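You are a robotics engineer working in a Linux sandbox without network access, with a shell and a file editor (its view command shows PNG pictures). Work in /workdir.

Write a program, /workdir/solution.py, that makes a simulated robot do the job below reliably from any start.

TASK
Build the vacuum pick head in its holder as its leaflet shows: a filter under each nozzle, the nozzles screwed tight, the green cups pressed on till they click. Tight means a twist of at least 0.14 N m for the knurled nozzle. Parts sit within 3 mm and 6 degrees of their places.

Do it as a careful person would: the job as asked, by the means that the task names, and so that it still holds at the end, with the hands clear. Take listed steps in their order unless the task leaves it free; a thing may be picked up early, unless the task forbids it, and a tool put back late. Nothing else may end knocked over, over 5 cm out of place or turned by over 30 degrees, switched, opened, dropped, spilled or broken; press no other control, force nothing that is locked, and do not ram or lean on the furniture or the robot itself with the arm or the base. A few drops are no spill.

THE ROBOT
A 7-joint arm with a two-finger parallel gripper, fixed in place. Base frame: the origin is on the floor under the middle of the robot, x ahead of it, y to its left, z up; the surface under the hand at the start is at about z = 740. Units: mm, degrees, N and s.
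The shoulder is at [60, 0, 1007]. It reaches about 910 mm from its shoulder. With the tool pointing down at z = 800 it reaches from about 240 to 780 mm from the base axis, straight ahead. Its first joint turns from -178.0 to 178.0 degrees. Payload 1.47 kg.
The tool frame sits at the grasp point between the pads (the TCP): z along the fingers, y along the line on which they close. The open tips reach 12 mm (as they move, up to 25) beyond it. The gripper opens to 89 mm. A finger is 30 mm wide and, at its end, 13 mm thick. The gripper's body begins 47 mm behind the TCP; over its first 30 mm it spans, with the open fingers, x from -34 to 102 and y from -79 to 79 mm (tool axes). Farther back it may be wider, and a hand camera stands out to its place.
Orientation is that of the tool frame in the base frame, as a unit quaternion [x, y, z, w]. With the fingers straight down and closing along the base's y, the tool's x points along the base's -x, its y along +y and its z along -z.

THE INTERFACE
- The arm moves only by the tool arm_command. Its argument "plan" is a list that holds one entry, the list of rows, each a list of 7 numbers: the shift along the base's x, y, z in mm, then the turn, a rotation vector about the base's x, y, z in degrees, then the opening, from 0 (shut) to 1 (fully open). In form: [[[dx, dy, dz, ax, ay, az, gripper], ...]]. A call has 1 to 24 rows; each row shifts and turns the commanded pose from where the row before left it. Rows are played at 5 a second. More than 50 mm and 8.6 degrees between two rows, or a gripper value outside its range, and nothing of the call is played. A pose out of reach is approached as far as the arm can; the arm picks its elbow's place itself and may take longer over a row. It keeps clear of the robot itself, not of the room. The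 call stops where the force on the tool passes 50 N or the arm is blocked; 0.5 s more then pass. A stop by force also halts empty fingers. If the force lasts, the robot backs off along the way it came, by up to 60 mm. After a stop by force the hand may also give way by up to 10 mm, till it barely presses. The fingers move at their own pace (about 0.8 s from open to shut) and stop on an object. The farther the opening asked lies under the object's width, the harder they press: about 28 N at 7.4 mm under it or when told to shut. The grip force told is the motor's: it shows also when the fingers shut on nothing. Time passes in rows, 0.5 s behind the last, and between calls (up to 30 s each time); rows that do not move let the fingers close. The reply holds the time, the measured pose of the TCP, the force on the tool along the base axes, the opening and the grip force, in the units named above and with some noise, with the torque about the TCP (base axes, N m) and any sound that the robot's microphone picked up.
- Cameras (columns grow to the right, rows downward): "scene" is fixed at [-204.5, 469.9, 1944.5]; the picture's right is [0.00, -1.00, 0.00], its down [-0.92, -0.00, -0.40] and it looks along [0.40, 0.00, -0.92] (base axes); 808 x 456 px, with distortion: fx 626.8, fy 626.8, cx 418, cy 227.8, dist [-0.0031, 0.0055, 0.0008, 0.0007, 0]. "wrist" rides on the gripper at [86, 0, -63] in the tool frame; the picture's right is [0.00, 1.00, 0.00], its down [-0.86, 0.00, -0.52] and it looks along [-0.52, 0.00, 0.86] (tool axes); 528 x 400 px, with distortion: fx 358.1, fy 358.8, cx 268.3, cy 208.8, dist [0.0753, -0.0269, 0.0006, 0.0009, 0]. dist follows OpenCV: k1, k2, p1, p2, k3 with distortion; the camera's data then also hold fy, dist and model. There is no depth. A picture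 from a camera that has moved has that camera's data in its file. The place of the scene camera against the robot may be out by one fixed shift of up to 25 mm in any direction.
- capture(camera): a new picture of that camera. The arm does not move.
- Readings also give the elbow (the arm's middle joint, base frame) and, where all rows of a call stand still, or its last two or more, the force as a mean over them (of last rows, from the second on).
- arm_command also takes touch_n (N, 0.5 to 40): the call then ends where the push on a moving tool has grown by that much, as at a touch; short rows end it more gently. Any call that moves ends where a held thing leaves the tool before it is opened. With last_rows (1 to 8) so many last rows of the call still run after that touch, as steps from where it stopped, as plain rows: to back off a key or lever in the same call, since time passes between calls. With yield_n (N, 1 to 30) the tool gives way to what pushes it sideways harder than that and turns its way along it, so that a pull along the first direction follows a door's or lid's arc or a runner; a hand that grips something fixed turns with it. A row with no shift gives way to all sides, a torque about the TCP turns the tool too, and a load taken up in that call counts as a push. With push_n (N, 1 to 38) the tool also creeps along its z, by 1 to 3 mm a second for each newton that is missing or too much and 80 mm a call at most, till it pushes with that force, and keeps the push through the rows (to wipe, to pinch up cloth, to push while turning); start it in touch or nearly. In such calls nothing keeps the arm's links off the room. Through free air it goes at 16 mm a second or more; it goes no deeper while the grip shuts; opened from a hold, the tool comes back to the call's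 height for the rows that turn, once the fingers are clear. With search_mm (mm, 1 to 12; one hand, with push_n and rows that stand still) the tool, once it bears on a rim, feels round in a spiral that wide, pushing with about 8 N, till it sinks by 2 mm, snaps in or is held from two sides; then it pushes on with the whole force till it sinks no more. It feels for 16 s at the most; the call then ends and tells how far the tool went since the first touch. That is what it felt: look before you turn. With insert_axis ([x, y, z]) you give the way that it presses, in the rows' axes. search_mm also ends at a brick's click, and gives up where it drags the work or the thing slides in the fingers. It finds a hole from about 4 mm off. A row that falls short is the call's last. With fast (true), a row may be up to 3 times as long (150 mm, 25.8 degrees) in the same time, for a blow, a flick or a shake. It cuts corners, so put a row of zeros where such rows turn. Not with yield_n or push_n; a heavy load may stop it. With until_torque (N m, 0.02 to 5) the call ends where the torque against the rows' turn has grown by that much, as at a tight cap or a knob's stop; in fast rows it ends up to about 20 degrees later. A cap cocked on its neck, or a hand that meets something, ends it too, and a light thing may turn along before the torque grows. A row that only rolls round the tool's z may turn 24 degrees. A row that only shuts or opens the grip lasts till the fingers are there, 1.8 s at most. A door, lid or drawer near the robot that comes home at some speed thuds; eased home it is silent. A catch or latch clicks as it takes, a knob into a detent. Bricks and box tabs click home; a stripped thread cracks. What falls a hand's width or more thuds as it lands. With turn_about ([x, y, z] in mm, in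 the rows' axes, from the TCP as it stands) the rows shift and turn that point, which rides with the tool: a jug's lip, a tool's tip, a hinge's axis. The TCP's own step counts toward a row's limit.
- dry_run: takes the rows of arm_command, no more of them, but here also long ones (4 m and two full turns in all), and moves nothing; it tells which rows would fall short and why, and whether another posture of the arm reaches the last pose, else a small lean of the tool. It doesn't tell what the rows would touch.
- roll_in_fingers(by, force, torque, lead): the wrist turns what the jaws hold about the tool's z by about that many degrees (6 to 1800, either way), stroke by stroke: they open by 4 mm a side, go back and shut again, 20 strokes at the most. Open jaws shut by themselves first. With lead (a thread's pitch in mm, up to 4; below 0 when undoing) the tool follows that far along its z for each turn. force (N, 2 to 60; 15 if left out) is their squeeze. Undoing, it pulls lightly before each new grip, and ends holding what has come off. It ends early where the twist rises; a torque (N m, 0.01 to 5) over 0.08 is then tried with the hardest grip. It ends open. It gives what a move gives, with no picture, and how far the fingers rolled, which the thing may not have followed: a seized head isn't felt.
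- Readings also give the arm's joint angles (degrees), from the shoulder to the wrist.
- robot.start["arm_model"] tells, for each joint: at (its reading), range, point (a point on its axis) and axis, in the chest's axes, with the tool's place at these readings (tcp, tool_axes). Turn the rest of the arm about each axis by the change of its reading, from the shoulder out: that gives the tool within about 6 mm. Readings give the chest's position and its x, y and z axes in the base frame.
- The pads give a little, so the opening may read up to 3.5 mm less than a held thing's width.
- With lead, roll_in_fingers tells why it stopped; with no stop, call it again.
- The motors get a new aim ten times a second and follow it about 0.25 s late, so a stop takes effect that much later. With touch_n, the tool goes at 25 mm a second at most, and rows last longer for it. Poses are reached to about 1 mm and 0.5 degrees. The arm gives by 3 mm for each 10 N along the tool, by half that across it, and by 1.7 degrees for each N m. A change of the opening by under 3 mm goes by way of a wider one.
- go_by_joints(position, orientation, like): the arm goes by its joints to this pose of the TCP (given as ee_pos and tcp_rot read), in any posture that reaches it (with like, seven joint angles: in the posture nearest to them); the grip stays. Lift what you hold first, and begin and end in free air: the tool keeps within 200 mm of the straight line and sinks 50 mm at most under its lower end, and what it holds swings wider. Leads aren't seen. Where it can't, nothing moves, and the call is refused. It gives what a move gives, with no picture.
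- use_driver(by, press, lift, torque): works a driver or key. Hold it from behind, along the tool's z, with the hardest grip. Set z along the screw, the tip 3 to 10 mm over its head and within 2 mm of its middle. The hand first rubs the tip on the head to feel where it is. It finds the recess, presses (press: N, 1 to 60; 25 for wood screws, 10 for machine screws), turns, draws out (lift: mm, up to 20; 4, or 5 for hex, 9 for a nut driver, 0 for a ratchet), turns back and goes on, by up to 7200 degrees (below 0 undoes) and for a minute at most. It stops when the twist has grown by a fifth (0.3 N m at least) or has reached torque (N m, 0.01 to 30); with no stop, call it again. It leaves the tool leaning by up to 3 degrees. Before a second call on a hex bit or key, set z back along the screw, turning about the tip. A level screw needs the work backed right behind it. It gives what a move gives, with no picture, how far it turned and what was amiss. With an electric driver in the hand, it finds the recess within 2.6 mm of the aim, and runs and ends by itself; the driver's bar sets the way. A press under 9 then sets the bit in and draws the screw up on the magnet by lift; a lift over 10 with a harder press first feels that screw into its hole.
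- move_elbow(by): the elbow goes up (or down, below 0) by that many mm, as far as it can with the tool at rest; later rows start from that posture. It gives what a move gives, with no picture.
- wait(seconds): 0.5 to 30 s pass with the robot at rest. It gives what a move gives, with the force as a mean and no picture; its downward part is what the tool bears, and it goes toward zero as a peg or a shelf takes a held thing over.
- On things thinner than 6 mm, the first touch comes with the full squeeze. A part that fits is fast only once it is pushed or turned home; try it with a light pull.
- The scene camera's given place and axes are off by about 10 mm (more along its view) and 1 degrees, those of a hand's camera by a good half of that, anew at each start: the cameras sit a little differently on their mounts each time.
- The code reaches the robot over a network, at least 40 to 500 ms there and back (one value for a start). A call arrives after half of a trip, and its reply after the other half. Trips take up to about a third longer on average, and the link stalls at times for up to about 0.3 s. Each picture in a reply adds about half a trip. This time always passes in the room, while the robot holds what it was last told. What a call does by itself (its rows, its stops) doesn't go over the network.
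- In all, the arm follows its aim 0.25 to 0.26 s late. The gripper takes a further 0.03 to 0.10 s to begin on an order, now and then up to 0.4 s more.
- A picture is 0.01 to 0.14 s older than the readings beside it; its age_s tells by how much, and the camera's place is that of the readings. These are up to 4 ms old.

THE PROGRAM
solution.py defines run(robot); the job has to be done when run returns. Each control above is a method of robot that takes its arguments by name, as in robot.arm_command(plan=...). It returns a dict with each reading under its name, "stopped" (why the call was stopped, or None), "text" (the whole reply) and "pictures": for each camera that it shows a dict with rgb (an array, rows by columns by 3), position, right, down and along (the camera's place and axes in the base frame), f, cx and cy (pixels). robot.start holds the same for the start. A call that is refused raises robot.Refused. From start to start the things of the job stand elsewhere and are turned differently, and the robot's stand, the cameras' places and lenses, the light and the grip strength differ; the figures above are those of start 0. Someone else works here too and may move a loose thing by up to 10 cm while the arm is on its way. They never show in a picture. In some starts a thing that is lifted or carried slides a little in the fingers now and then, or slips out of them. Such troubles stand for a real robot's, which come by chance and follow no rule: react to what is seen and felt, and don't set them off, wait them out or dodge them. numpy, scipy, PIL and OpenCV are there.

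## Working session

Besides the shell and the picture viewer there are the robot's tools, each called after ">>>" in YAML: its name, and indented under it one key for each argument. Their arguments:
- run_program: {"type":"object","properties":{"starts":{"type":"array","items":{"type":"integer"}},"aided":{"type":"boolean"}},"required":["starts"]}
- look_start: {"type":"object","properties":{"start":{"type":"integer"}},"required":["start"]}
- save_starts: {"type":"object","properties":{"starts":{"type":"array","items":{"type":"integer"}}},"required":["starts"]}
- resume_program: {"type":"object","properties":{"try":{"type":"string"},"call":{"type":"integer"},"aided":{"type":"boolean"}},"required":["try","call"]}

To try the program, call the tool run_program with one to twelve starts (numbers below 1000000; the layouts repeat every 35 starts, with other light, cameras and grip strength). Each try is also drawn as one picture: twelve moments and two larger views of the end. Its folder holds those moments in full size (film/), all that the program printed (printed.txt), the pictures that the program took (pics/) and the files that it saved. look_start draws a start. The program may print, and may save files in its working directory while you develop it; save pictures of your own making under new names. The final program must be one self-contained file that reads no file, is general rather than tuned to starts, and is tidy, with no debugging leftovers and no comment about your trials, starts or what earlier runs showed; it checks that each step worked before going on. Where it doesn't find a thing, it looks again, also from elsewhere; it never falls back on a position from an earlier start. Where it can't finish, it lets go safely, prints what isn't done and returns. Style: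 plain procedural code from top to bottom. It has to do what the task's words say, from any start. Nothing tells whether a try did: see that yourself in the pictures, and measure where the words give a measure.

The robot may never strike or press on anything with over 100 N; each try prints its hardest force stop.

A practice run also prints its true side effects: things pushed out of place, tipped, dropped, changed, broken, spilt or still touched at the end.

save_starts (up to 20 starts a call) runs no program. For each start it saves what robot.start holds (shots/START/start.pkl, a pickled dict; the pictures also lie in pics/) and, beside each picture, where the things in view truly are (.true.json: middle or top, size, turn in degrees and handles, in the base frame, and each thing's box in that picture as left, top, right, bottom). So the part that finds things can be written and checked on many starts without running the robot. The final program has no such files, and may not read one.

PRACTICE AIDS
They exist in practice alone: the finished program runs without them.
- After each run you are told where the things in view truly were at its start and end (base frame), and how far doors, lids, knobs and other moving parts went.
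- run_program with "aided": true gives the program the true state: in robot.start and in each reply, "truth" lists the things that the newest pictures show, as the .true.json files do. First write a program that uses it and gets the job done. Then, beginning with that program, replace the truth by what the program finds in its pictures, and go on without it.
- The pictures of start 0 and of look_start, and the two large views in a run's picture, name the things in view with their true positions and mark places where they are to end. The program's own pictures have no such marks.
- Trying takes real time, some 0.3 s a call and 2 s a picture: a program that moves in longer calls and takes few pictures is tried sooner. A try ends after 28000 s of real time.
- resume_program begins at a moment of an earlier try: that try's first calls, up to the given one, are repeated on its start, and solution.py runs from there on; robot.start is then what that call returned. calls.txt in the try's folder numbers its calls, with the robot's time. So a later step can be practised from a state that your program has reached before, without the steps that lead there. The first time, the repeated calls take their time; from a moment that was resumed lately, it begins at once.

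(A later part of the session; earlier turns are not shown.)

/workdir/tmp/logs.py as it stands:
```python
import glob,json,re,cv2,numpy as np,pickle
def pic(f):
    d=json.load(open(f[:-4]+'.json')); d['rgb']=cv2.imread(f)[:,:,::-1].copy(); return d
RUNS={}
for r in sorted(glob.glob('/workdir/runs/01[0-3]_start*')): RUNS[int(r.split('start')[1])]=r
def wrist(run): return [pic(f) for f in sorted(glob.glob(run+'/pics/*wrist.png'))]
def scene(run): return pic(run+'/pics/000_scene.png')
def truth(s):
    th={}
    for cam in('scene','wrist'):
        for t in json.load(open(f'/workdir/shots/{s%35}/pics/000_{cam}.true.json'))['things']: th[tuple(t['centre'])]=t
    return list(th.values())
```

View /workdir/tmp/a.png

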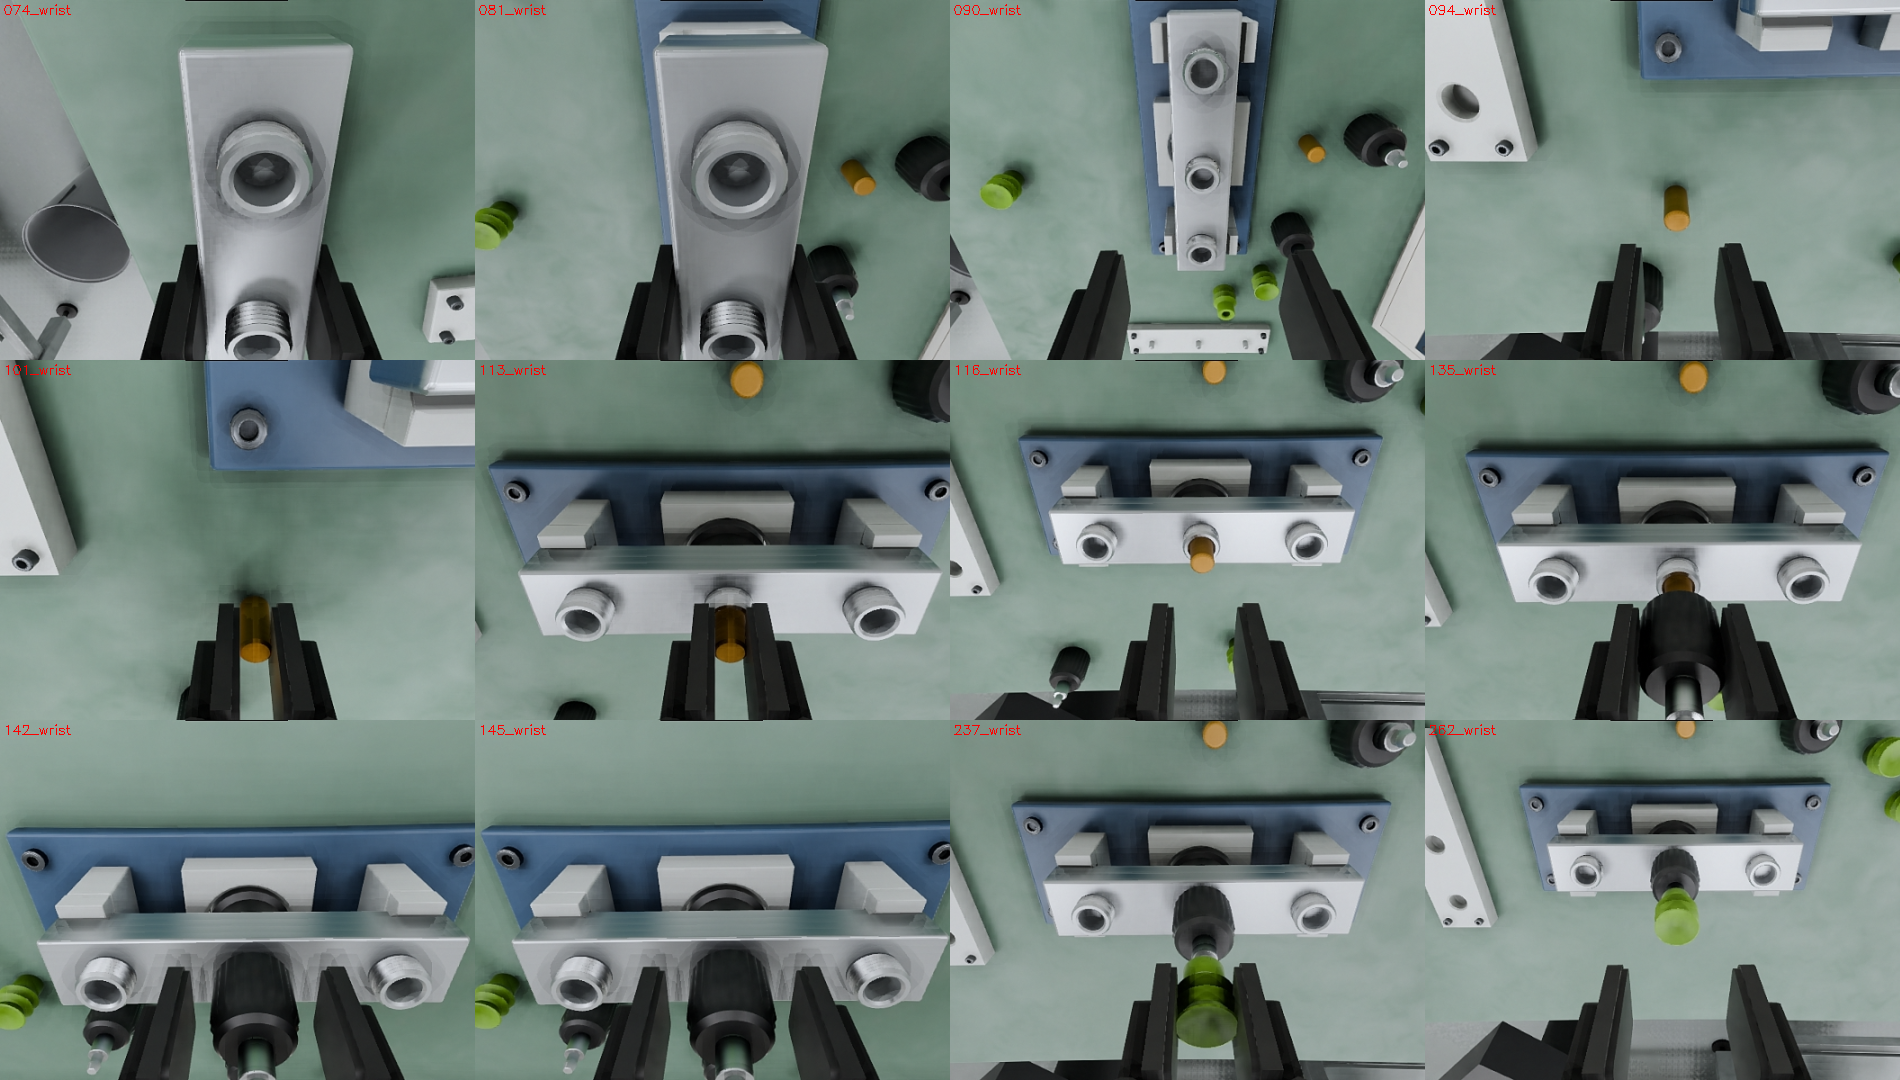

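```bash
cd /workdir; cat > src/a_base.py <<'E'
import itertools

import cv2
import numpy as np
from scipy.ndimage import map_coordinates
from scipy.optimize import least_squares
from scipy.spatial.transform import Rotation

UP = np.array([0.0, 0.0, 1.0])
SHOULDER = np.array([60.0, 0.0, 1007.0])
BENCH = 740.0
CAMERA = np.array([86.0, 0.0, -63.0])
CAMERA_AXES = np.array([[0.0, 1.0, 0.0], [-0.8558, 0.0, -0.5173], [-0.5173, 0.0, 0.8558]])

# Outlines of the round parts as (radius, height above the bottom).
PROFILES = {
    'filter': [(6, 0), (6, 24)],
    'nozzle': [(15, 0), (15, 24), (12, 29), (5.5, 29), (5.5, 40), (3.2, 40), (3.2, 49)],
    'cup': [(7.7, 0), (7.7, 9), (10.8, 12), (8.2, 15), (10.8, 18), (8.2, 21), (10.8, 26)],
}


# ---------------------------------------------------------------- geometry

def unit(v):
    return v / (np.linalg.norm(v) + 1e-12)


def turn(axis, degrees):
    return Rotation.from_rotvec(np.asarray(axis, float) * degrees, degrees=True).as_matrix()


def angle_between(a, b):
    return np.degrees(np.arccos(np.clip(unit(a) @ unit(b), -1, 1)))


def swing(a, b):
    """The shortest rotation that takes direction a to direction b."""
    axis = np.cross(a, b)
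    return turn(unit(axis) if np.linalg.norm(axis) > 1e-9 else [1, 0, 0], angle_between(a, b))


def heading(v):
    return np.degrees(np.arctan2(v[1], v[0]))


def corners(low, high):
    return np.array(list(itertools.product(*zip(low, high))), float)


def ring(radius, z, x=0.0):
    a = np.linspace(0, 2 * np.pi, 32, endpoint=False)
    return np.stack([x + radius * np.cos(a), radius * np.sin(a), np.full(32, z)], 1)


def placed(thing, points):
    return np.asarray(points, float) @ thing['R'].T + thing['p']


def outline_pieces(kind):
    """Convex pieces of a thing, each with the picture channel in which it stands out."""
    if kind == 'holder':
        pieces = [('blue', corners((-110, -42, 0), (110, 42, 10))), ('white', corners((-30, -30, 10), (30, 30, 25)))]
        for x in (-66.4, 66.4):
            for y0, y1, top in ((-26, 26, 38), (-26, -17.7, 47.5), (17.7, 26, 47.5)):
                pieces.append(('white', corners((x - 8.8, y0, 10), (x + 8.8, y1, top))))
        return pieces
    if kind == 'body':
        return [('light', corners((-80, -17, 48), (80, 17, 48)))]
    profile = PROFILES[kind][:3] if kind == 'nozzle' else PROFILES[kind]
    channel = 'dark' if kind == 'nozzle' else 'yellow'
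    return [(channel, np.vstack([ring(*a), ring(*b)])) for a, b in zip(profile, profile[1:])]


def hand_boxes(width):
    """The gripper as boxes (low corner, high corner) in the tool frame: fingers first."""
    half, tip = width / 2, np.interp(width, [33, 44, 62, 89], [25, 23.8, 20, 12.4])
    boxes = [((-15, half, -12), (15, half + 13, tip)), ((-15, -half - 13, -12), (15, -half, tip)),
             ((-15, half, -47), (15, half + 24, tip - 24)), ((-15, -half - 24, -47), (15, -half, tip - 24)),
             ((-15, -half - 45, -90), (15, half + 45, -35)), ((-34, -52, -150), (34, 52, -47)),
             ((0, -18, -110), (104, 18, -47)), ((-68, -20, -125), (0, 20, -68)), ((-55, -55, -300), (55, 55, -150))]
    return np.array(boxes, float)


# ---------------------------------------------------------------- pictures

def as_view(picture, width=89.0):
    """A picture with its camera, and the colour channels in which the things are told apart."""
    u, _, vt = np.linalg.svd(np.array([picture['right'], picture['down'], picture['along']], float))
    view = dict(given=(np.array(picture['position'], float), u @ vt), width=width,
                f=np.array([picture['f'], picture.get('fy', picture['f'])]),
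                centre=np.array([picture['cx'], picture['cy']]),
                dist=np.array(picture.get('dist', np.zeros(5)), float), rgb=picture['rgb'])
    view['place'], view['axes'] = view['given']
    view['R'] = view['axes'].T @ CAMERA_AXES
    view['p'] = view['place'] - view['R'] @ CAMERA
    return view


def bench_colour(views):
    rgb = np.concatenate([v['rgb'][::4, ::4].reshape(-1, 3) for v in views]).astype(float)
    r, g, b = rgb.T
    return np.median(rgb[(g > 1.06 * r) & (g > b) & (b > 0.6 * g) & (g > 50)], 0)


def add_colours(view, bench):
    """Balances the picture on the bench's colour and adds the channels and colour masks."""
    rgb = cv2.GaussianBlur((view['rgb'] * ([113, 139, 124] / bench)).astype(np.float32), (0, 0), 0.7)
    r, g, b = cv2.split(rgb)
    total = r + g + b + 30

    def above(x, level, span):
        return np.clip(0.5 + (x - level) / span, 0, 1)

    yellowish = above((np.maximum(r, g) - b) / total, 0.16, 0.06)
    reddish = above((r - g) / total, 0.0, 0.03)
    view.update(blue=b - g, white=r - b, light=r, dark=-g, yellow=400 * (np.maximum(r, g) - b) / (total + 30),
                is_holder=above((b - r) / total, 0.09, 0.08) * above((b - g) / total, 0.03, 0.04),
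                is_bench=above((2 * g - r - b) / total, 0.06, 0.03) * (1 - yellowish) * above(g, 45, 10),
                is_grey=above(-abs(2 * g - r - b) / total, -0.05, 0.03) * above(r, 105, 30),
                is_filter=yellowish * reddish, is_cup=yellowish * (1 - reddish),
                is_nozzle=above(-rgb.max(2), -68, 24) * (1 - yellowish) * above((r - b) / total, -0.09, 0.04))


def correct(view, mount):
    """Moves the camera by the mount's error: a shift and a turn in the camera's own axes."""
    place, axes = view['given']
    view['place'], view['axes'] = place + mount[:3] @ axes, turn(mount[3:], 1) @ axes


def project(view, points):
    q = (points - view['place']) @ view['axes'].T
    depth = np.maximum(q[..., 2], 1.0)
    x, y = np.clip(q[..., 0] / depth, -1.2, 1.2), np.clip(q[..., 1] / depth, -1.2, 1.2)
    k1, k2, p1, p2, k3 = view['dist']
    r = x * x + y * y
    s = 1 + r * (k1 + r * (k2 + r * k3))
    return np.stack([x * s + 2 * p1 * x * y + p2 * (r + 2 * x * x),
                     y * s + p1 * (r + 2 * y * y) + 2 * p2 * x * y], -1) * view['f'] + view['centre']


def silhouette(view, clouds):
    mask = np.zeros(view['rgb'].shape[:2], np.uint8)
    for cloud in clouds:
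        cv2.fillConvexPoly(mask, cv2.convexHull(np.round(project(view, cloud) * 16).astype(np.int32)), 1, shift=4)
    return mask


def mask_fingers(view):
    boxes = hand_boxes(view['width'])[:4]
    view['clear'] = 1.0 - silhouette(view, [placed(view, corners(*box)) for box in boxes]).astype(np.float32)


def lookup(image, pixels):
    return map_coordinates(image, [pixels[..., 1], pixels[..., 0]], order=1)


def top_view(views, channel, grid):
    """What each view shows at the points of a level grid, and whether it shows them at all."""
    values, seen = [], []
    for view in views:
        pixels = project(view, grid).astype(np.float32)
        clear = view.get('clear', np.ones(view['rgb'].shape[:2], np.float32))
        seen.append(cv2.remap(clear, pixels, None, cv2.INTER_LINEAR))
        values.append(cv2.remap(view[channel], pixels, None, cv2.INTER_LINEAR) * seen[-1])
    return np.array(values), np.array(seen)


def level_grid(frame, reach_x, reach_y, z, step):
    x, y = np.meshgrid(np.arange(-reach_x, reach_x + 1, step), np.arange(-reach_y, reach_y + 1, step))
    return placed(frame, np.stack([x, y, np.full(x.shape, z)], -1))


def best_match(image, grid, pattern, reach, yaws):
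    """Slides and turns a pattern over a top view. Gives the score, the place and the axes."""
    step = np.linalg.norm(grid[0, 1] - grid[0, 0])
    x, y = np.meshgrid(*[np.arange(-(reach // step), reach // step + 1) * step] * 2)
    best = (-np.inf, None, None)
    for yaw in yaws:
        c, s = np.cos(np.radians(yaw)), np.sin(np.radians(yaw))
        kernel = sum(weight * area / area.sum() for weight, area in pattern(x * c + y * s, y * c - x * s))
        score = cv2.filter2D(image.astype(np.float32), -1, kernel.astype(np.float32), borderType=cv2.BORDER_CONSTANT)
        if score.max() > best[0]:
            best = (score.max(), grid.reshape(-1, 3)[score.argmax()], turn(UP, yaw + heading(grid[0, 1] - grid[0, 0])))
    return best


def outline(view, thing):
    """Points of a thing's outline in a view: in its own frame, as pixels, their normals and channels."""
    pieces = outline_pieces(thing['kind'])
    hulls = []
    for _, cloud in pieces:
        pixels = project(view, placed(thing, cloud))
        order = cv2.convexHull(pixels.astype(np.float32), returnPoints=False)[:, 0]
        order = np.append(order, order[0])
        edges = np.diff(pixels[order], axis=0)
        lengths = np.linalg.norm(edges, axis=1) + 1e-9
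        hulls.append((cloud[order], pixels[order][:-1], edges[:, ::-1] * [1, -1] / lengths[:, None], lengths))
    points, normals, channels = [], [], []
    for k, (cloud, _, outward, lengths) in enumerate(hulls):
        ends = np.append(0, np.cumsum(lengths))
        marks = np.arange(0.5, ends[-1], 1.5 if thing['kind'] in PROFILES else 5.0)
        edge = np.searchsorted(ends, marks) - 1
        here = cloud[edge] + (cloud[edge + 1] - cloud[edge]) * ((marks - ends[edge]) / lengths[edge])[:, None]
        beyond = project(view, placed(thing, here)) + outward[edge] * 0.7
        keep = lookup(view['clear'], beyond) > 0.99
        for j, (_, pixels, sides, _) in enumerate(hulls):
            if j > k or j < k and pieces[j][0] == pieces[k][0]:
                keep &= (beyond @ sides.T - (pixels * sides).sum(1)).max(1) > 0
        points.append(here[keep])
        normals.append(outward[edge][keep])
        channels += [pieces[k][0]] * keep.sum()
    points = np.concatenate(points)
    return points, project(view, placed(thing, points)), np.concatenate(normals), np.array(channels)


def find_edges(view, thing, reach):
    """Looks across the expected outline for the real one. Offsets are nan where there is none."""
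    points, pixels, normals, channels = outline(view, thing)
    steps = np.arange(-reach - 1.5, reach + 1.6, 0.5)
    across = np.zeros((len(points), len(steps)))
    for name in set(channels):
        rows = channels == name
        across[rows] = lookup(view[name], pixels[rows, None] + steps[:, None] * normals[rows, None])
    fall = across[:, :-4] - across[:, 4:]
    k = fall.argmax(1).clip(1, fall.shape[1] - 2)
    a, b, c = (fall[np.arange(len(k)), k + j] for j in (-1, 0, 1))
    offsets = steps[2:-2][k] + 0.25 * (a - c) / np.minimum(a - 2 * b + c, -1e-6)
    offsets[(b < 8) | (a > b) | (c > b)] = np.nan
    return points, pixels, normals, offsets, channels


def fit(views, thing, freedom, reaches=(6, 3, 2), axes=np.eye(3), mount=None):
    """Fits a thing's pose to its outlines in the views, and with it the camera's mount if that is given.

    freedom is how far the pose may be off: three shifts and three turns along the given axes.
    The score is the share of the outline that the pictures bear out.
    """
    def moved(x):
        if mount is not None:
            mount[:] = x[8:]
            for view in views:
                correct(view, mount)
        return dict(thing, p=thing['p'] + axes @ x[:3], R=turn(axes @ x[3:6], 1) @ thing['R'])

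    def misses(x):
        now = moved(x)
        return np.concatenate([((project(view, placed(now, points)) - pixels) * normals).sum(1) - offsets
                               + x[6 + (channels == 'white')]
                               for view, (points, pixels, normals, offsets, channels) in zip(views, edges)])

    def costs(x):
        miss = misses(x)[found] / softness
        return np.append(np.sign(miss) * np.sqrt(np.log1p(miss ** 2)), x / spread)

    spread = np.array([*freedom, 0.5, 0.5] + ([] if mount is None else [10, 10, 10, 1, 1, 1]))
    x = np.append(np.zeros(8), [] if mount is None else mount)
    for reach in reaches:
        edges = [find_edges(view, moved(x), reach) for view in views]
        found, softness = np.isfinite(misses(x)), reach / 4
        x = least_squares(costs, x, x_scale='jac', max_nfev=12, ftol=1e-4).x
    miss = misses(x)
    return dict(moved(x), score=(abs(miss) < 0.8).sum() / max(len(miss), 20), bias=x[6:8], miss=miss)


# ---------------------------------------------------------------- finding the things

def holder_pattern(x, y):
    x, y = abs(x), abs(y)
    plate = (x < 110) & (y < 42)
    white = (x < 30) & (y < 30) & (np.hypot(x, y) > 21) | (abs(x - 66) < 9) & (y < 26)
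    return [(1, plate & ~white), (-0.5, white), (-1, (x < 125) & (y < 57) & ~plate)]


def match_holder(views, around, reach):
    """The holder's rough pose, with its y pointing away from the robot."""
    grid = level_grid(dict(p=around, R=np.eye(3)), reach, reach, 10, 3)
    blue, seen = top_view(views, 'is_holder', grid)
    score, p, R = best_match(blue.sum(0) / (seen.sum(0) + 0.1), grid, holder_pattern, 140, range(0, 180, 3))
    if R[:, 1] @ (p - SHOULDER) < 0:
        R = turn(UP, 180) @ R
    return dict(kind='holder', p=p - 10 * UP, R=R, score=score)


def on_level(view, pixel, z):
    d = np.append((np.array(pixel) - view['centre']) / view['f'], 1) @ view['axes']
    return view['place'] + d * (z - view['place'][2]) / d[2]
E
cat > tmp/p1.py <<'E'
import sys,time; sys.path.insert(0,'/workdir/tmp')
from logs import *
exec(open('/workdir/src/a_base.py').read())
np.set_printoptions(suppress=True,precision=2,linewidth=200)
def load(s):
    r=RUNS[s]; sv=as_view(scene(r)); add_colours(sv,np.array([113,139,124.]))
    V=[as_view(p) for p in wrist(r)]; b=bench_colour(V)
    for v in V: add_colours(v,b); mask_fingers(v)
    return sv,V
if __name__=='__main__':
  out={}
  for s in sorted(RUNS):
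    sv,V=load(s); t=time.time()
    h0=match_holder([sv],on_level(sv,sv['centre'],BENCH),450)
    h1=match_holder(V,h0['p'],200)
    m=np.zeros(6)
    h=fit(V,h1,[20,20,20,.01,.01,5],(14,8,4,2,2),mount=m)
    m2=m.copy(); h2=fit(V,dict(h,p=h['p']*[1,1,0]+UP*740),[20,20,.01,.01,.01,5],(2,2),mount=m2)
    out[s]=(h2,m2)
    print(s,'%.2f %.2f %.2f %.2f'%(h0['score'],h1['score'],h['score'],h2['score']),(h0['p']-h['p'])[:2].round(),(h1['p']-h['p'])[:2].round(),h['p'],'%.2f'%heading(h['R'][:,0]),m,h['bias'],'med %.2f'%np.nanmedian(abs(h['miss'])),'%.1fs'%(time.time()-t))
  pickle.dump(out,open('/workdir/tmp/cal.pkl','wb'))
E
python3 tmp/p1.py
```

```text
0 0.54 0.25 0.66 0.66 [26. -4.] [-0. -3.] [287.08 498.41 740.19] -44.95 [-5.88 -6.38  6.32  0.15 -0.46 -0.13] [-0.45  0.36] med 0.30 2.6s
1 0.65 0.31 0.72 0.72 [ -2. -11.] [-1.  2.] [533.22 251.08 739.95] -45.00 [-0.02  5.51  0.52  0.23 -0.01 -0.26] [-0.19  0.82] med 0.31 2.7s
2 0.51 0.37 0.91 0.91 [13. -6.] [ 2. -2.] [392.45 391.44 739.53] -45.01 [-3.03 -2.5  -8.65 -0.1   0.2   0.62] [-0.37  0.06] med 0.25 2.4s
3 0.65 0.40 0.77 0.77 [ 17. -36.] [-0.  1.] [392.93 532.89 740.11] -44.96 [-2.61 -2.24 11.21  0.37  0.04  0.16] [-0.35  0.66] med 0.29 2.9s
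4 0.57 0.45 0.65 0.65 [-3. 12.] [ 1. -2.] [ 463.72 -250.63  740.11] -134.97 [ 3.28  1.81 -4.65 -0.27 -0.04 -0.39] [-0.46  0.36] med 0.32 2.1s
5 0.60 0.37 0.71 0.71 [-5.  3.] [2. 1.] [392.26 463.14 739.94] -45.00 [-1.59 -0.07 -6.99 -0.07  0.46 -0.03] [-0.32  0.53] med 0.34 2.3s
6 0.70 0.40 0.87 0.87 [-4. -4.] [0. 0.] [357.4  497.82 739.74] -45.01 [-2.17  2.2  -2.05  0.4   0.12 -0.15] [-0.39  0.14] med 0.24 2.2s
7 0.68 0.32 0.84 0.84 [28. -6.] [2. 1.] [463.42 320.49 739.58] -44.97 [-5.72  2.06  5.22 -0.34 -0.05  0.33] [-0.35  0.21] med 0.28 2.1s
8 0.58 0.34 0.80 0.80 [29.  2.] [-0. -0.] [392.73 533.37 739.35] -44.99 [ 3.72 -5.07 -8.98  0.11  0.04  0.09] [-0.38  0.49] med 0.30 3.0s
9 0.55 0.24 0.78 0.78 [-9. 33.] [ 1. -2.] [392.95 534.66 738.88] -44.98 [-5.15 -4.08  3.1  -0.15  0.21 -0.48] [-0.46  0.7 ] med 0.34 2.6s
10 0.55 0.42 0.88 0.89 [-14. -14.] [-1.  2.] [533.28 250.93 740.63] -45.02 [-4.32 -3.59 -0.65  0.48  0.03 -0.28] [-0.43  0.04] med 0.25 2.1s
11 0.55 0.38 0.75 0.75 [17. 35.] [ 3. -0.] [357.96 568.81 739.22] -45.05 [ -0.87   1.25 -10.48  -0.44   0.43  -0.75] [-0.48  0.6 ] med 0.35 2.7s
12 0.63 0.27 0.86 0.86 [-11.  -9.] [-1.  1.] [604.54 251.71 740.04] -45.00 [  0.8   -1.27 -12.93  -0.09  -0.79   0.13] [-0.28  0.22] med 0.24 2.7s
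13 0.38 0.36 0.62 0.62 [26. -1.] [-0. -0.] [392.95 462.74 740.  ] -44.95 [-4.99 -2.12  2.93 -0.2  -0.27  0.02] [-0.4   0.68] med 0.35 3.3s
14 0.32 0.45 0.71 0.71 [-5. 13.] [-1.  2.] [200.27 556.13 739.97] 0.03 [ 3.83  3.21 -3.56 -0.29  0.22  0.07] [-0.41  0.39] med 0.32 3.2s
15 0.56 0.16 0.69 0.69 [-7. 13.] [ 0. -4.] [321.49 534.52 739.82] -44.97 [ 5.72 -0.69  7.91 -0.33 -0.33  0.21] [-0.46  0.56] med 0.33 3.1s
16 0.49 0.46 0.74 0.74 [-17.   6.] [-1.  1.] [499.18 455.87 739.36] 0.01 [ -0.14   4.41 -11.53  -0.53  -0.41   0.12] [-0.46  0.56] med 0.33 2.8s
17 0.62 0.42 0.82 0.82 [25. -4.] [2. 0.] [286.92 497.58 739.21] -45.00 [  3.47  -0.47 -12.9   -0.03  -0.03   0.43] [-0.37  0.36] med 0.28 2.8s
18 0.60 0.24 0.83 0.83 [-4. 12.] [0. 4.] [393.31 462.61 739.81] -44.99 [ 1.46  7.78 -0.09  0.18 -0.54 -0.26] [-0.38  0.39] med 0.30 2.4s
19 0.61 0.26 0.75 0.75 [-11.  15.] [-1. -2.] [392.25 463.24 740.39] -44.96 [ 8.62 -0.24  2.51 -0.09  0.15 -0.1 ] [-0.41  0.67] med 0.32 2.8s
20 0.61 0.34 0.86 0.85 [  4. -10.] [-1. -0.] [534.29 251.32 740.12] -45.00 [ 4.42 -1.97  4.36 -0.26  0.05  0.13] [-0.44  0.25] med 0.30 2.0s
21 0.63 0.27 0.83 0.82 [ 1. 18.] [2. 1.] [322.26 534.44 738.9 ] -44.97 [-1.54  4.58 -1.35  0.53  0.53  0.23] [-0.39  0.46] med 0.31 2.7s
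22 0.68 0.33 0.85 0.85 [-12.  -6.] [ 1. -2.] [532.77 179.97 739.99] -45.02 [-0.03 -4.48 -8.57 -0.2   0.26  0.28] [-0.37  0.22] med 0.25 2.1s
23 0.58 0.48 0.68 0.68 [-13.   6.] [-0.  1.] [357.02 569.77 740.33] -44.96 [-1.37  1.09 -1.35  0.21 -0.01 -0.49] [-0.58  1.1 ] med 0.36 2.5s
24 0.47 0.55 0.73 0.74 [-12.  -1.] [ 1. -0.] [322.41 463.99 740.6 ] -44.98 [  1.88   2.04 -10.36  -0.02   0.19   0.49] [-0.44  0.96] med 0.36 2.9s
26 0.44 0.48 0.77 0.77 [29.  8.] [-0.  0.] [286.86 427.25 739.17] -44.97 [-2.15 -0.73 -3.78  0.36 -0.48  0.23] [-0.46  0.19] med 0.27 2.0s
27 0.35 0.17 0.83 0.83 [-8.  6.] [ 2. -5.] [321.04 463.42 739.13] -45.04 [-4.82 -4.86 -2.01 -0.33  0.17 -0.23] [-0.41  0.11] med 0.25 2.2s
31 0.57 0.48 0.88 0.88 [14. 38.] [3. 3.] [392.91 534.55 738.84] -45.01 [ 2.81  1.97 -8.75  0.21 -0.07 -0.27] [-0.44  0.23] med 0.27 2.2s
32 0.53 0.53 0.84 0.83 [ 7. -6.] [-1.  1.] [350.53 504.74 740.63] 0.04 [ 1.25  1.22 -1.04 -0.41  0.1   0.5 ] [-0.37  0.24] med 0.24 2.1s
33 0.61 0.21 0.81 0.81 [-3. 22.] [-2.  2.] [429.42 498.61 740.39] -44.98 [  2.04  -4.02 -11.29  -0.37  -0.35  -0.01] [-0.44  0.28] med 0.27 3.1s
47 0.62 0.49 0.87 0.87 [14. 23.] [3. 0.] [605.6  251.28 739.05] -44.96 [-1.47  1.78 -5.27  0.38 -0.36 -0.31] [-0.32  0.25] med 0.25 2.1s
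```

```bash
cd /workdir; cat > src/b_find.py <<'E'


def agreement(views, channel, grid):
    """The share of the views that show a colour at each point of a grid."""
    values, seen = top_view(views, channel, grid)
    return values.sum(0) / (seen.sum(0) + 0.3)


def bar_pattern(x, y):
    x, y = abs(x), abs(y)
    bar = (x < 80) & (y < 17)
    bosses = np.minimum(np.hypot(x, y), np.hypot(x - 56, y)) < 13
    return [(1, bar & ~bosses), (-0.6, (x < 80) & (y < 25) & ~bar), (-0.4, (x < 90) & (y < 17) & ~bar)]


def find_body(views, holder):
    grid = level_grid(holder, 480, 340, 48, 2.5)
    grey = agreement(views, 'is_grey', grid) ** 2
    fits = []
    for _ in range(3):
        score, p, R = best_match(grey, grid, bar_pattern, 95, range(0, 180, 4))
        fits.append(fit(views, dict(kind='body', p=p - 48 * UP, R=R), [10, 10, 3, 0.5, 0.5, 5], (7, 4, 2, 2)))
        fits[-1]['match'] = score
        grey[np.linalg.norm(grid - p, axis=2) < 45] = 0
    return sorted(fits, key=lambda thing: -thing['score'])


def middle(part):
    return placed(part, [0, 0, PROFILES[part['kind']][-1][1] / 2])


def fit_round_part(views, kind, spot):
    """Tries a part standing, on its head and lying every way, and gives the pose that fits best."""
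    height, radius = PROFILES[kind][-1][1], max(r for r, _ in PROFILES[kind])
    floor = spot - 12 * UP
    poses = [(floor, np.eye(3))] + [(floor + height * UP, turn([1, 0, 0], 180))] * (kind == 'cup')
    for yaw in range(0, 180 if kind == 'filter' else 360, 45):
        R = turn(UP, yaw) @ turn([0, 1, 0], 90)
        poses.append((floor + radius * UP - 13 * R[:, 2], R))
    best = dict(score=-1)
    for k, (p, R) in enumerate(poses):
        lying = abs(R[2, 2]) < 0.5
        if lying and best['score'] > 0.75:
            break
        freedom = [5, 5, 5, 5, 5, 25] if lying else [5, 5, 5, 0.1, 0.1, 0.1]
        best = max(best, fit(views, dict(kind=kind, p=p, R=R), freedom, (6, 3, 2)), key=lambda part: part['score'])
    return best


def find_round_parts(views, holder, kind):
    grids = np.array([level_grid(holder, 480, 340, z, 2) for z in (10, 22)])
    votes = np.array([cv2.GaussianBlur(agreement(views, 'is_' + kind, grid), (0, 0), PROFILES[kind][0][0] / 4) for grid in grids])
    parts = []
    while votes.max() > 0.4 and len(parts) < 8:
        spot = grids.reshape(-1, 3)[votes.argmax()]
        near = [v for v in views if lookup(v['clear'], project(v, spot[None]))[0] > 0.99]
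        part = fit_round_part(sorted(near, key=lambda v: np.linalg.norm(v['place'] - spot))[:6], kind, spot)
        parts.append(dict(part, votes=votes.max()))
        votes[np.linalg.norm(grids[..., :2] - spot[:2], axis=3) < 2 * PROFILES[kind][0][0] + 4] = 0
    return parts
E
cat > tmp/p2.py <<'E'
from p1 import *
exec(open('/workdir/src/b_find.py').read())
CAL=pickle.load(open('/workdir/tmp/cal.pkl','rb'))
def loadcal(s):
    sv,V=load(s); h,m=CAL[s]
    for v in V: correct(v,m); mask_fingers(v)
    return V,h
if __name__=='__main__':
  for s in map(int,sys.argv[1:]):
    V,h=loadcal(s); t=time.time(); T=truth(s)
    B=find_body(V,h); tb=[x for x in T if 'body' in x['name']][0]
    print(s,'body',B[0]['p']+29*UP-tb['centre'],round((heading(B[0]['R'][:,0])-tb['yaw']+90)%180-90,1),[(round(float(b['score']),2),round(float(b['match']),2)) for b in B],B[0]['bias'],'%.1fs'%(time.time()-t))
    for kind in PROFILES:
        t=time.time(); P=find_round_parts(V,h,kind); C=np.array([x['centre'] for x in T if kind in x['name']])
        print('  ',kind,'%.1fs'%(time.time()-t),end=' ')
        for p in P:
            e=middle(p)-C; e=e[np.linalg.norm(e,axis=1).argmin()]
            print('| v%.2f s%.2f'%(p['votes'],p['score']),e.round(1) if np.linalg.norm(e)<9 else 'X %s'%(h['R'].T@(middle(p)-h['p'])).round(),'' if p['R'][2,2]>.99 else 'az%.1f'%p['R'][2,2],end='')
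        print()
E
cd tmp; python3 p2.py 0 10 27 15
```

```text
0 body [ 0.46  0.58 -0.74] -0.1 [(0.89, 0.73), (0.48, 0.48), (0.12, 0.35)] [-0.02  0.  ] 2.3s
   filter 2.6s | v0.87 s0.87 [ 0.7 -0.1  0.8] | v0.86 s0.89 [ 0.7 -0.   0.8] | v0.83 s0.92 [ 0.9 -0.5  0.6] | v0.83 s0.42 X [-432.  -37.    8.] az0.0| v0.78 s0.75 X [-432. -117.    8.] az0.1| v0.73 s0.71 X [-437.  -42.    4.] az0.0| v0.72 s0.73 X [-440. -123.   -0.] az0.0| v0.68 s0.30 X [-421. -111.    9.] 
   nozzle 6.5s | v0.86 s0.72 [0.5 0.5 1. ] | v0.85 s0.70 [0.8 0.  0.7] | v0.85 s0.77 [ 0.2 -0.1  0.6] | v0.77 s0.00 X [-138. -240.   34.] | v0.77 s0.00 X [ -88. -276.   22.] | v0.73 s0.00 X [ -52. -300.   22.] | v0.66 s0.36 X [ 196. -340.   10.] az-0.1| v0.65 s0.01 X [-126. -261.   11.] az-0.0
   cup 11.8s | v0.95 s0.80 [ 0.3 -0.1  0.2] | v0.94 s0.74 [ 0.2  0.6 -0. ] | v0.94 s0.71 [ 0.2 -1.   0.1] | v0.40 s0.37 X [  45. -172.   13.] az0.3| v0.40 s0.25 X [-22. 337.   3.] az-0.0
10 body [ 0.18  0.18 -0.59] 0.6 [(0.94, 0.76), (0.41, 0.47), (0.1, 0.37)] [-0.58  0.  ] 2.8s
   filter 3.8s | v0.91 s0.92 [-0.3  0.4  0.7] | v0.90 s0.92 [-0.7  0.3  1.1] | v0.89 s0.94 [-0.2 -0.4  0.9] | v0.86 s0.55 X [-427. -120.    5.] az0.0| v0.85 s0.77 X [-433.  -41.    6.] az0.0| v0.81 s0.70 X [-437. -119.    5.] az-0.1| v0.80 s0.56 X [-446.  -42.    7.] az0.1| v0.64 s0.33 X [-418. -112.   19.] az0.3
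   nozzle 7.9s | v0.87 s0.79 [-0.5 -0.2  1. ] | v0.86 s0.79 [-0.6 -0.   0.8] | v0.85 s0.78 [-0.8 -0.4  1.4] | v0.84 s0.34 X [-246. -264.    4.] az-0.0| v0.76 s0.20 X [ 159. -120.   21.] az-0.3| v0.76 s0.58 X [-466.  268.   19.] az-0.0| v0.72 s0.34 X [-156. -292.   17.] az0.0| v0.71 s0.46 X [-429.  226.   22.] az-0.0
   cup 14.9s | v0.96 s0.79 [-0.5  0.6 -0.4] | v0.96 s0.87 [-0.8  0.2  0.8] | v0.96 s0.89 [-0.7  0.3  1.3] az-1.0| v0.67 s0.61 X [-25. 333.  20.] az-0.0| v0.48 s0.18 X [150.  25.  30.] | v0.45 s0.18 X [124. 246.  19.] az0.1| v0.44 s0.22 X [123.  55.  26.] az-0.0| v0.43 s0.39 X [-178.  338.   18.] az-0.0
27 body [-0.24  0.73 -0.38] -0.3 [(0.88, 0.81), (0.49, 0.45), (0.02, 0.33)] [-0.51  0.  ] 2.3s
   filter 2.4s | v0.90 s0.95 [-0.7 -0.1  0.3] | v0.87 s0.92 [-1.   0.6  1. ] | v0.87 s0.97 [-1.3  0.3  0.4] | v0.85 s0.77 X [-432.  -41.    7.] az0.1| v0.85 s0.41 X [-430. -115.    9.] az0.1| v0.80 s0.70 X [-437.  -41.    6.] az-0.1| v0.75 s0.77 X [-439. -122.    2.] az0.0| v0.61 s0.53 X [-421.  -40.   10.] az-0.0
   nozzle 7.2s | v0.88 s0.74 [-0.5 -0.2  1. ] | v0.82 s0.22 X [ 49. -83.  14.] az-0.0| v0.81 s0.75 [-0.4  0.6  0.5] | v0.77 s0.00 X [ -82. -340.   22.] | v0.77 s0.00 X [-120. -296.   34.] | v0.77 s0.23 X [-196. -268.   27.] az0.0| v0.75 s0.05 X [-173. -293.   20.] az-0.0| v0.75 s0.62 X [-466.  259.   18.] az0.1
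   cup 9.1s | v0.96 s0.79 [-1.   1.1  0.5] | v0.96 s0.77 [-0.3 -0.3 -0.4] az-0.1| v0.89 s0.80 [-0.5  0.9  1.4] | v0.50 s0.29 [-6.9  3.5  2.2] az0.5| v0.43 s0.45 X [-62. 331.   5.] az0.1| v0.42 s0.39 X [-251.  339.    6.] az0.0
15 body [ 0.75  1.15 -0.84] 0.4 [(0.88, 0.74), (0.5, 0.44), (0.2, 0.33)] [-0.6  0. ] 2.7s
   filter 2.6s | v0.86 s0.89 [-0.2  0.6  0.9] | v0.86 s0.90 [-0.4  0.8  0.8] | v0.83 s0.92 [0.3 0.3 0.7] | v0.81 s0.37 X [-430.  -39.    9.] | v0.73 s0.62 X [-438. -118.    4.] az0.1| v0.72 s0.61 X [-438.  -41.    3.] az-0.0| v0.70 s0.62 X [-427. -110.   18.] az0.1| v0.54 s0.40 X [-457. -118.    2.] az0.0
   nozzle 3.8s | v0.85 s0.84 [-0.6  0.6  0.5] | v0.82 s0.83 [-0.6  0.3  0.9] | v0.79 s0.85 [0.1 0.4 1. ] | v0.77 s0.38 X [-474.  264.   11.] az-0.0| v0.77 s0.13 X [-477.  311.   27.] | v0.77 s0.35 X [-451.  248.   29.] az0.0| v0.77 s0.33 X [-442.  320.   33.] az-0.0| v0.76 s0.25 X [ 350. -168.   15.] az0.0
   cup 9.9s | v0.96 s0.83 [-0.1  1.6 -0.3] | v0.96 s0.91 [0.2 0.7 0.3] | v0.95 s0.82 [ 0.6  1.1 -0.6] | v0.48 s0.24 X [125. 242.  15.] az0.0| v0.41 s0.20 X [161. 102.  23.] | v0.40 s0.22 X [-218.  341.   23.] az0.0
```

```bash
cd /workdir; python3 - <<'E'
s=open('src/a_base.py').read()
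a=s.index("    def costs(x):"); b=s.index("# ---------------------------------------------------------------- finding")
s=s[:a]+'''    stiffness = np.diag(np.array([*freedom, 0.5, 0.5] + ([] if mount is None else [10, 10, 10, 1, 1, 1])) ** -2.0)
    x = np.append(np.zeros(8), [] if mount is None else mount)
    for reach in reaches:
        edges = [find_edges(view, moved(x), reach) for view in views]
        miss = misses(x)
        found, step = np.isfinite(miss), np.zeros(len(x))
        slope = np.array([misses(x + nudge) - miss for nudge in np.eye(len(x)) * 0.01])[:, found] / 0.01
        for _ in range(10):
            weighted = slope / ((reach / 4) ** 2 + (miss[found] + step @ slope) ** 2)
            step = -np.linalg.solve(weighted @ slope.T + stiffness, weighted @ miss[found] + stiffness @ x)
        x = x + step
    miss = misses(x)
    return dict(moved(x), score=(abs(miss) < 0.8).sum() / max(len(miss), 20), bias=x[6:8], miss=miss)


'''+s[b:]
s=s.replace("from scipy.optimize import least_squares\n","")
open('src/a_base.py','w').write(s)
E
cat > tmp/p3.py <<'E'
from p2 import *
L=pickle.load(open('/workdir/runs/005_start10/log.pkl','rb'))
print([t for t,*_ in L])
V=[as_view(r['pictures'][c],l['grip_width']) for t,c,r,l in L if c=='wrist']
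b=bench_colour(V); h,m=CAL[10]
for v in V: add_colours(v,b); correct(v,m); mask_fingers(v)
def draw(v,things,sc=1,box=None,chan=None):
    im=v['rgb'][:,:,::-1].copy() if chan is None else cv2.cvtColor(np.clip(v[chan]*(255 if chan[:2]=='is' else 2),0,255).astype(np.uint8),cv2.COLOR_GRAY2BGR)
    o=np.zeros(2)
    if box is not None:
        c=project(v,box[0]); r=box[1]; o=np.round(c)-r
        im=cv2.getRectSubPix(im,(2*r+1,2*r+1),tuple(map(float,np.round(c))))
    im=cv2.resize(im,None,fx=sc,fy=sc,interpolation=cv2.INTER_CUBIC)
    for t in things:
        _,px,n,off,_=find_edges(v,t,2)
        for q,e in zip(px,off): cv2.circle(im,tuple(np.round((q-o+.5)*sc-.5).astype(int)),1,(0,0,255) if not abs(e)<.8 else (255,255,255),-1)
    return im
if __name__=='__main__':
    ims=[]
    for kind,c,R in(('cup',[455,125,740],np.eye(3)),('cup',[670,150,766],turn([1,0,0],180)),('nozzle',[337,219,740],np.eye(3)),('filter',[395,247,740],np.eye(3))):
        c=np.array(c,float); near=sorted([v for v in V if lookup(v['clear'],project(v,c[None]))[0]>.99],key=lambda v:np.linalg.norm(v['place']-c))[:4]
        p=fit(near,dict(kind=kind,p=c,R=R),[5,5,5,.1,.1,.1]); print(p['p'],p['score'],p['bias'])
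        ims.append(np.hstack([draw(v,[p],4,(middle(p),50)) for v in near]))
    cv2.imwrite('/workdir/tmp/a.png',np.vstack(ims))
E
cd tmp; python3 p3.py
```

```text
['holder', 'holder', 'holder', 'holder', 'holder', 'holder', 'holder', 'holder', 'holder', 'body', 'body', 'body', 'body', 'body', 'noz', 'noz', 'noz', 'noz', 'cup', 'cup', 'cup', 'cup2', 'cup2', 'cup2', 'g', 'g', 'g', 'g', 'g', 'g']
[454.19 124.57 740.51] 0.693069306930693 [0.18 0.  ]
[669.35 150.01 766.44] 0.8742690058479532 [0.33 0.  ]
[336.71 218.36 740.19] 0.6254416961130742 [-0.55  0.  ]
[395.52 246.39 739.34] 0.7922437673130194 [-1.29  0.  ]
```

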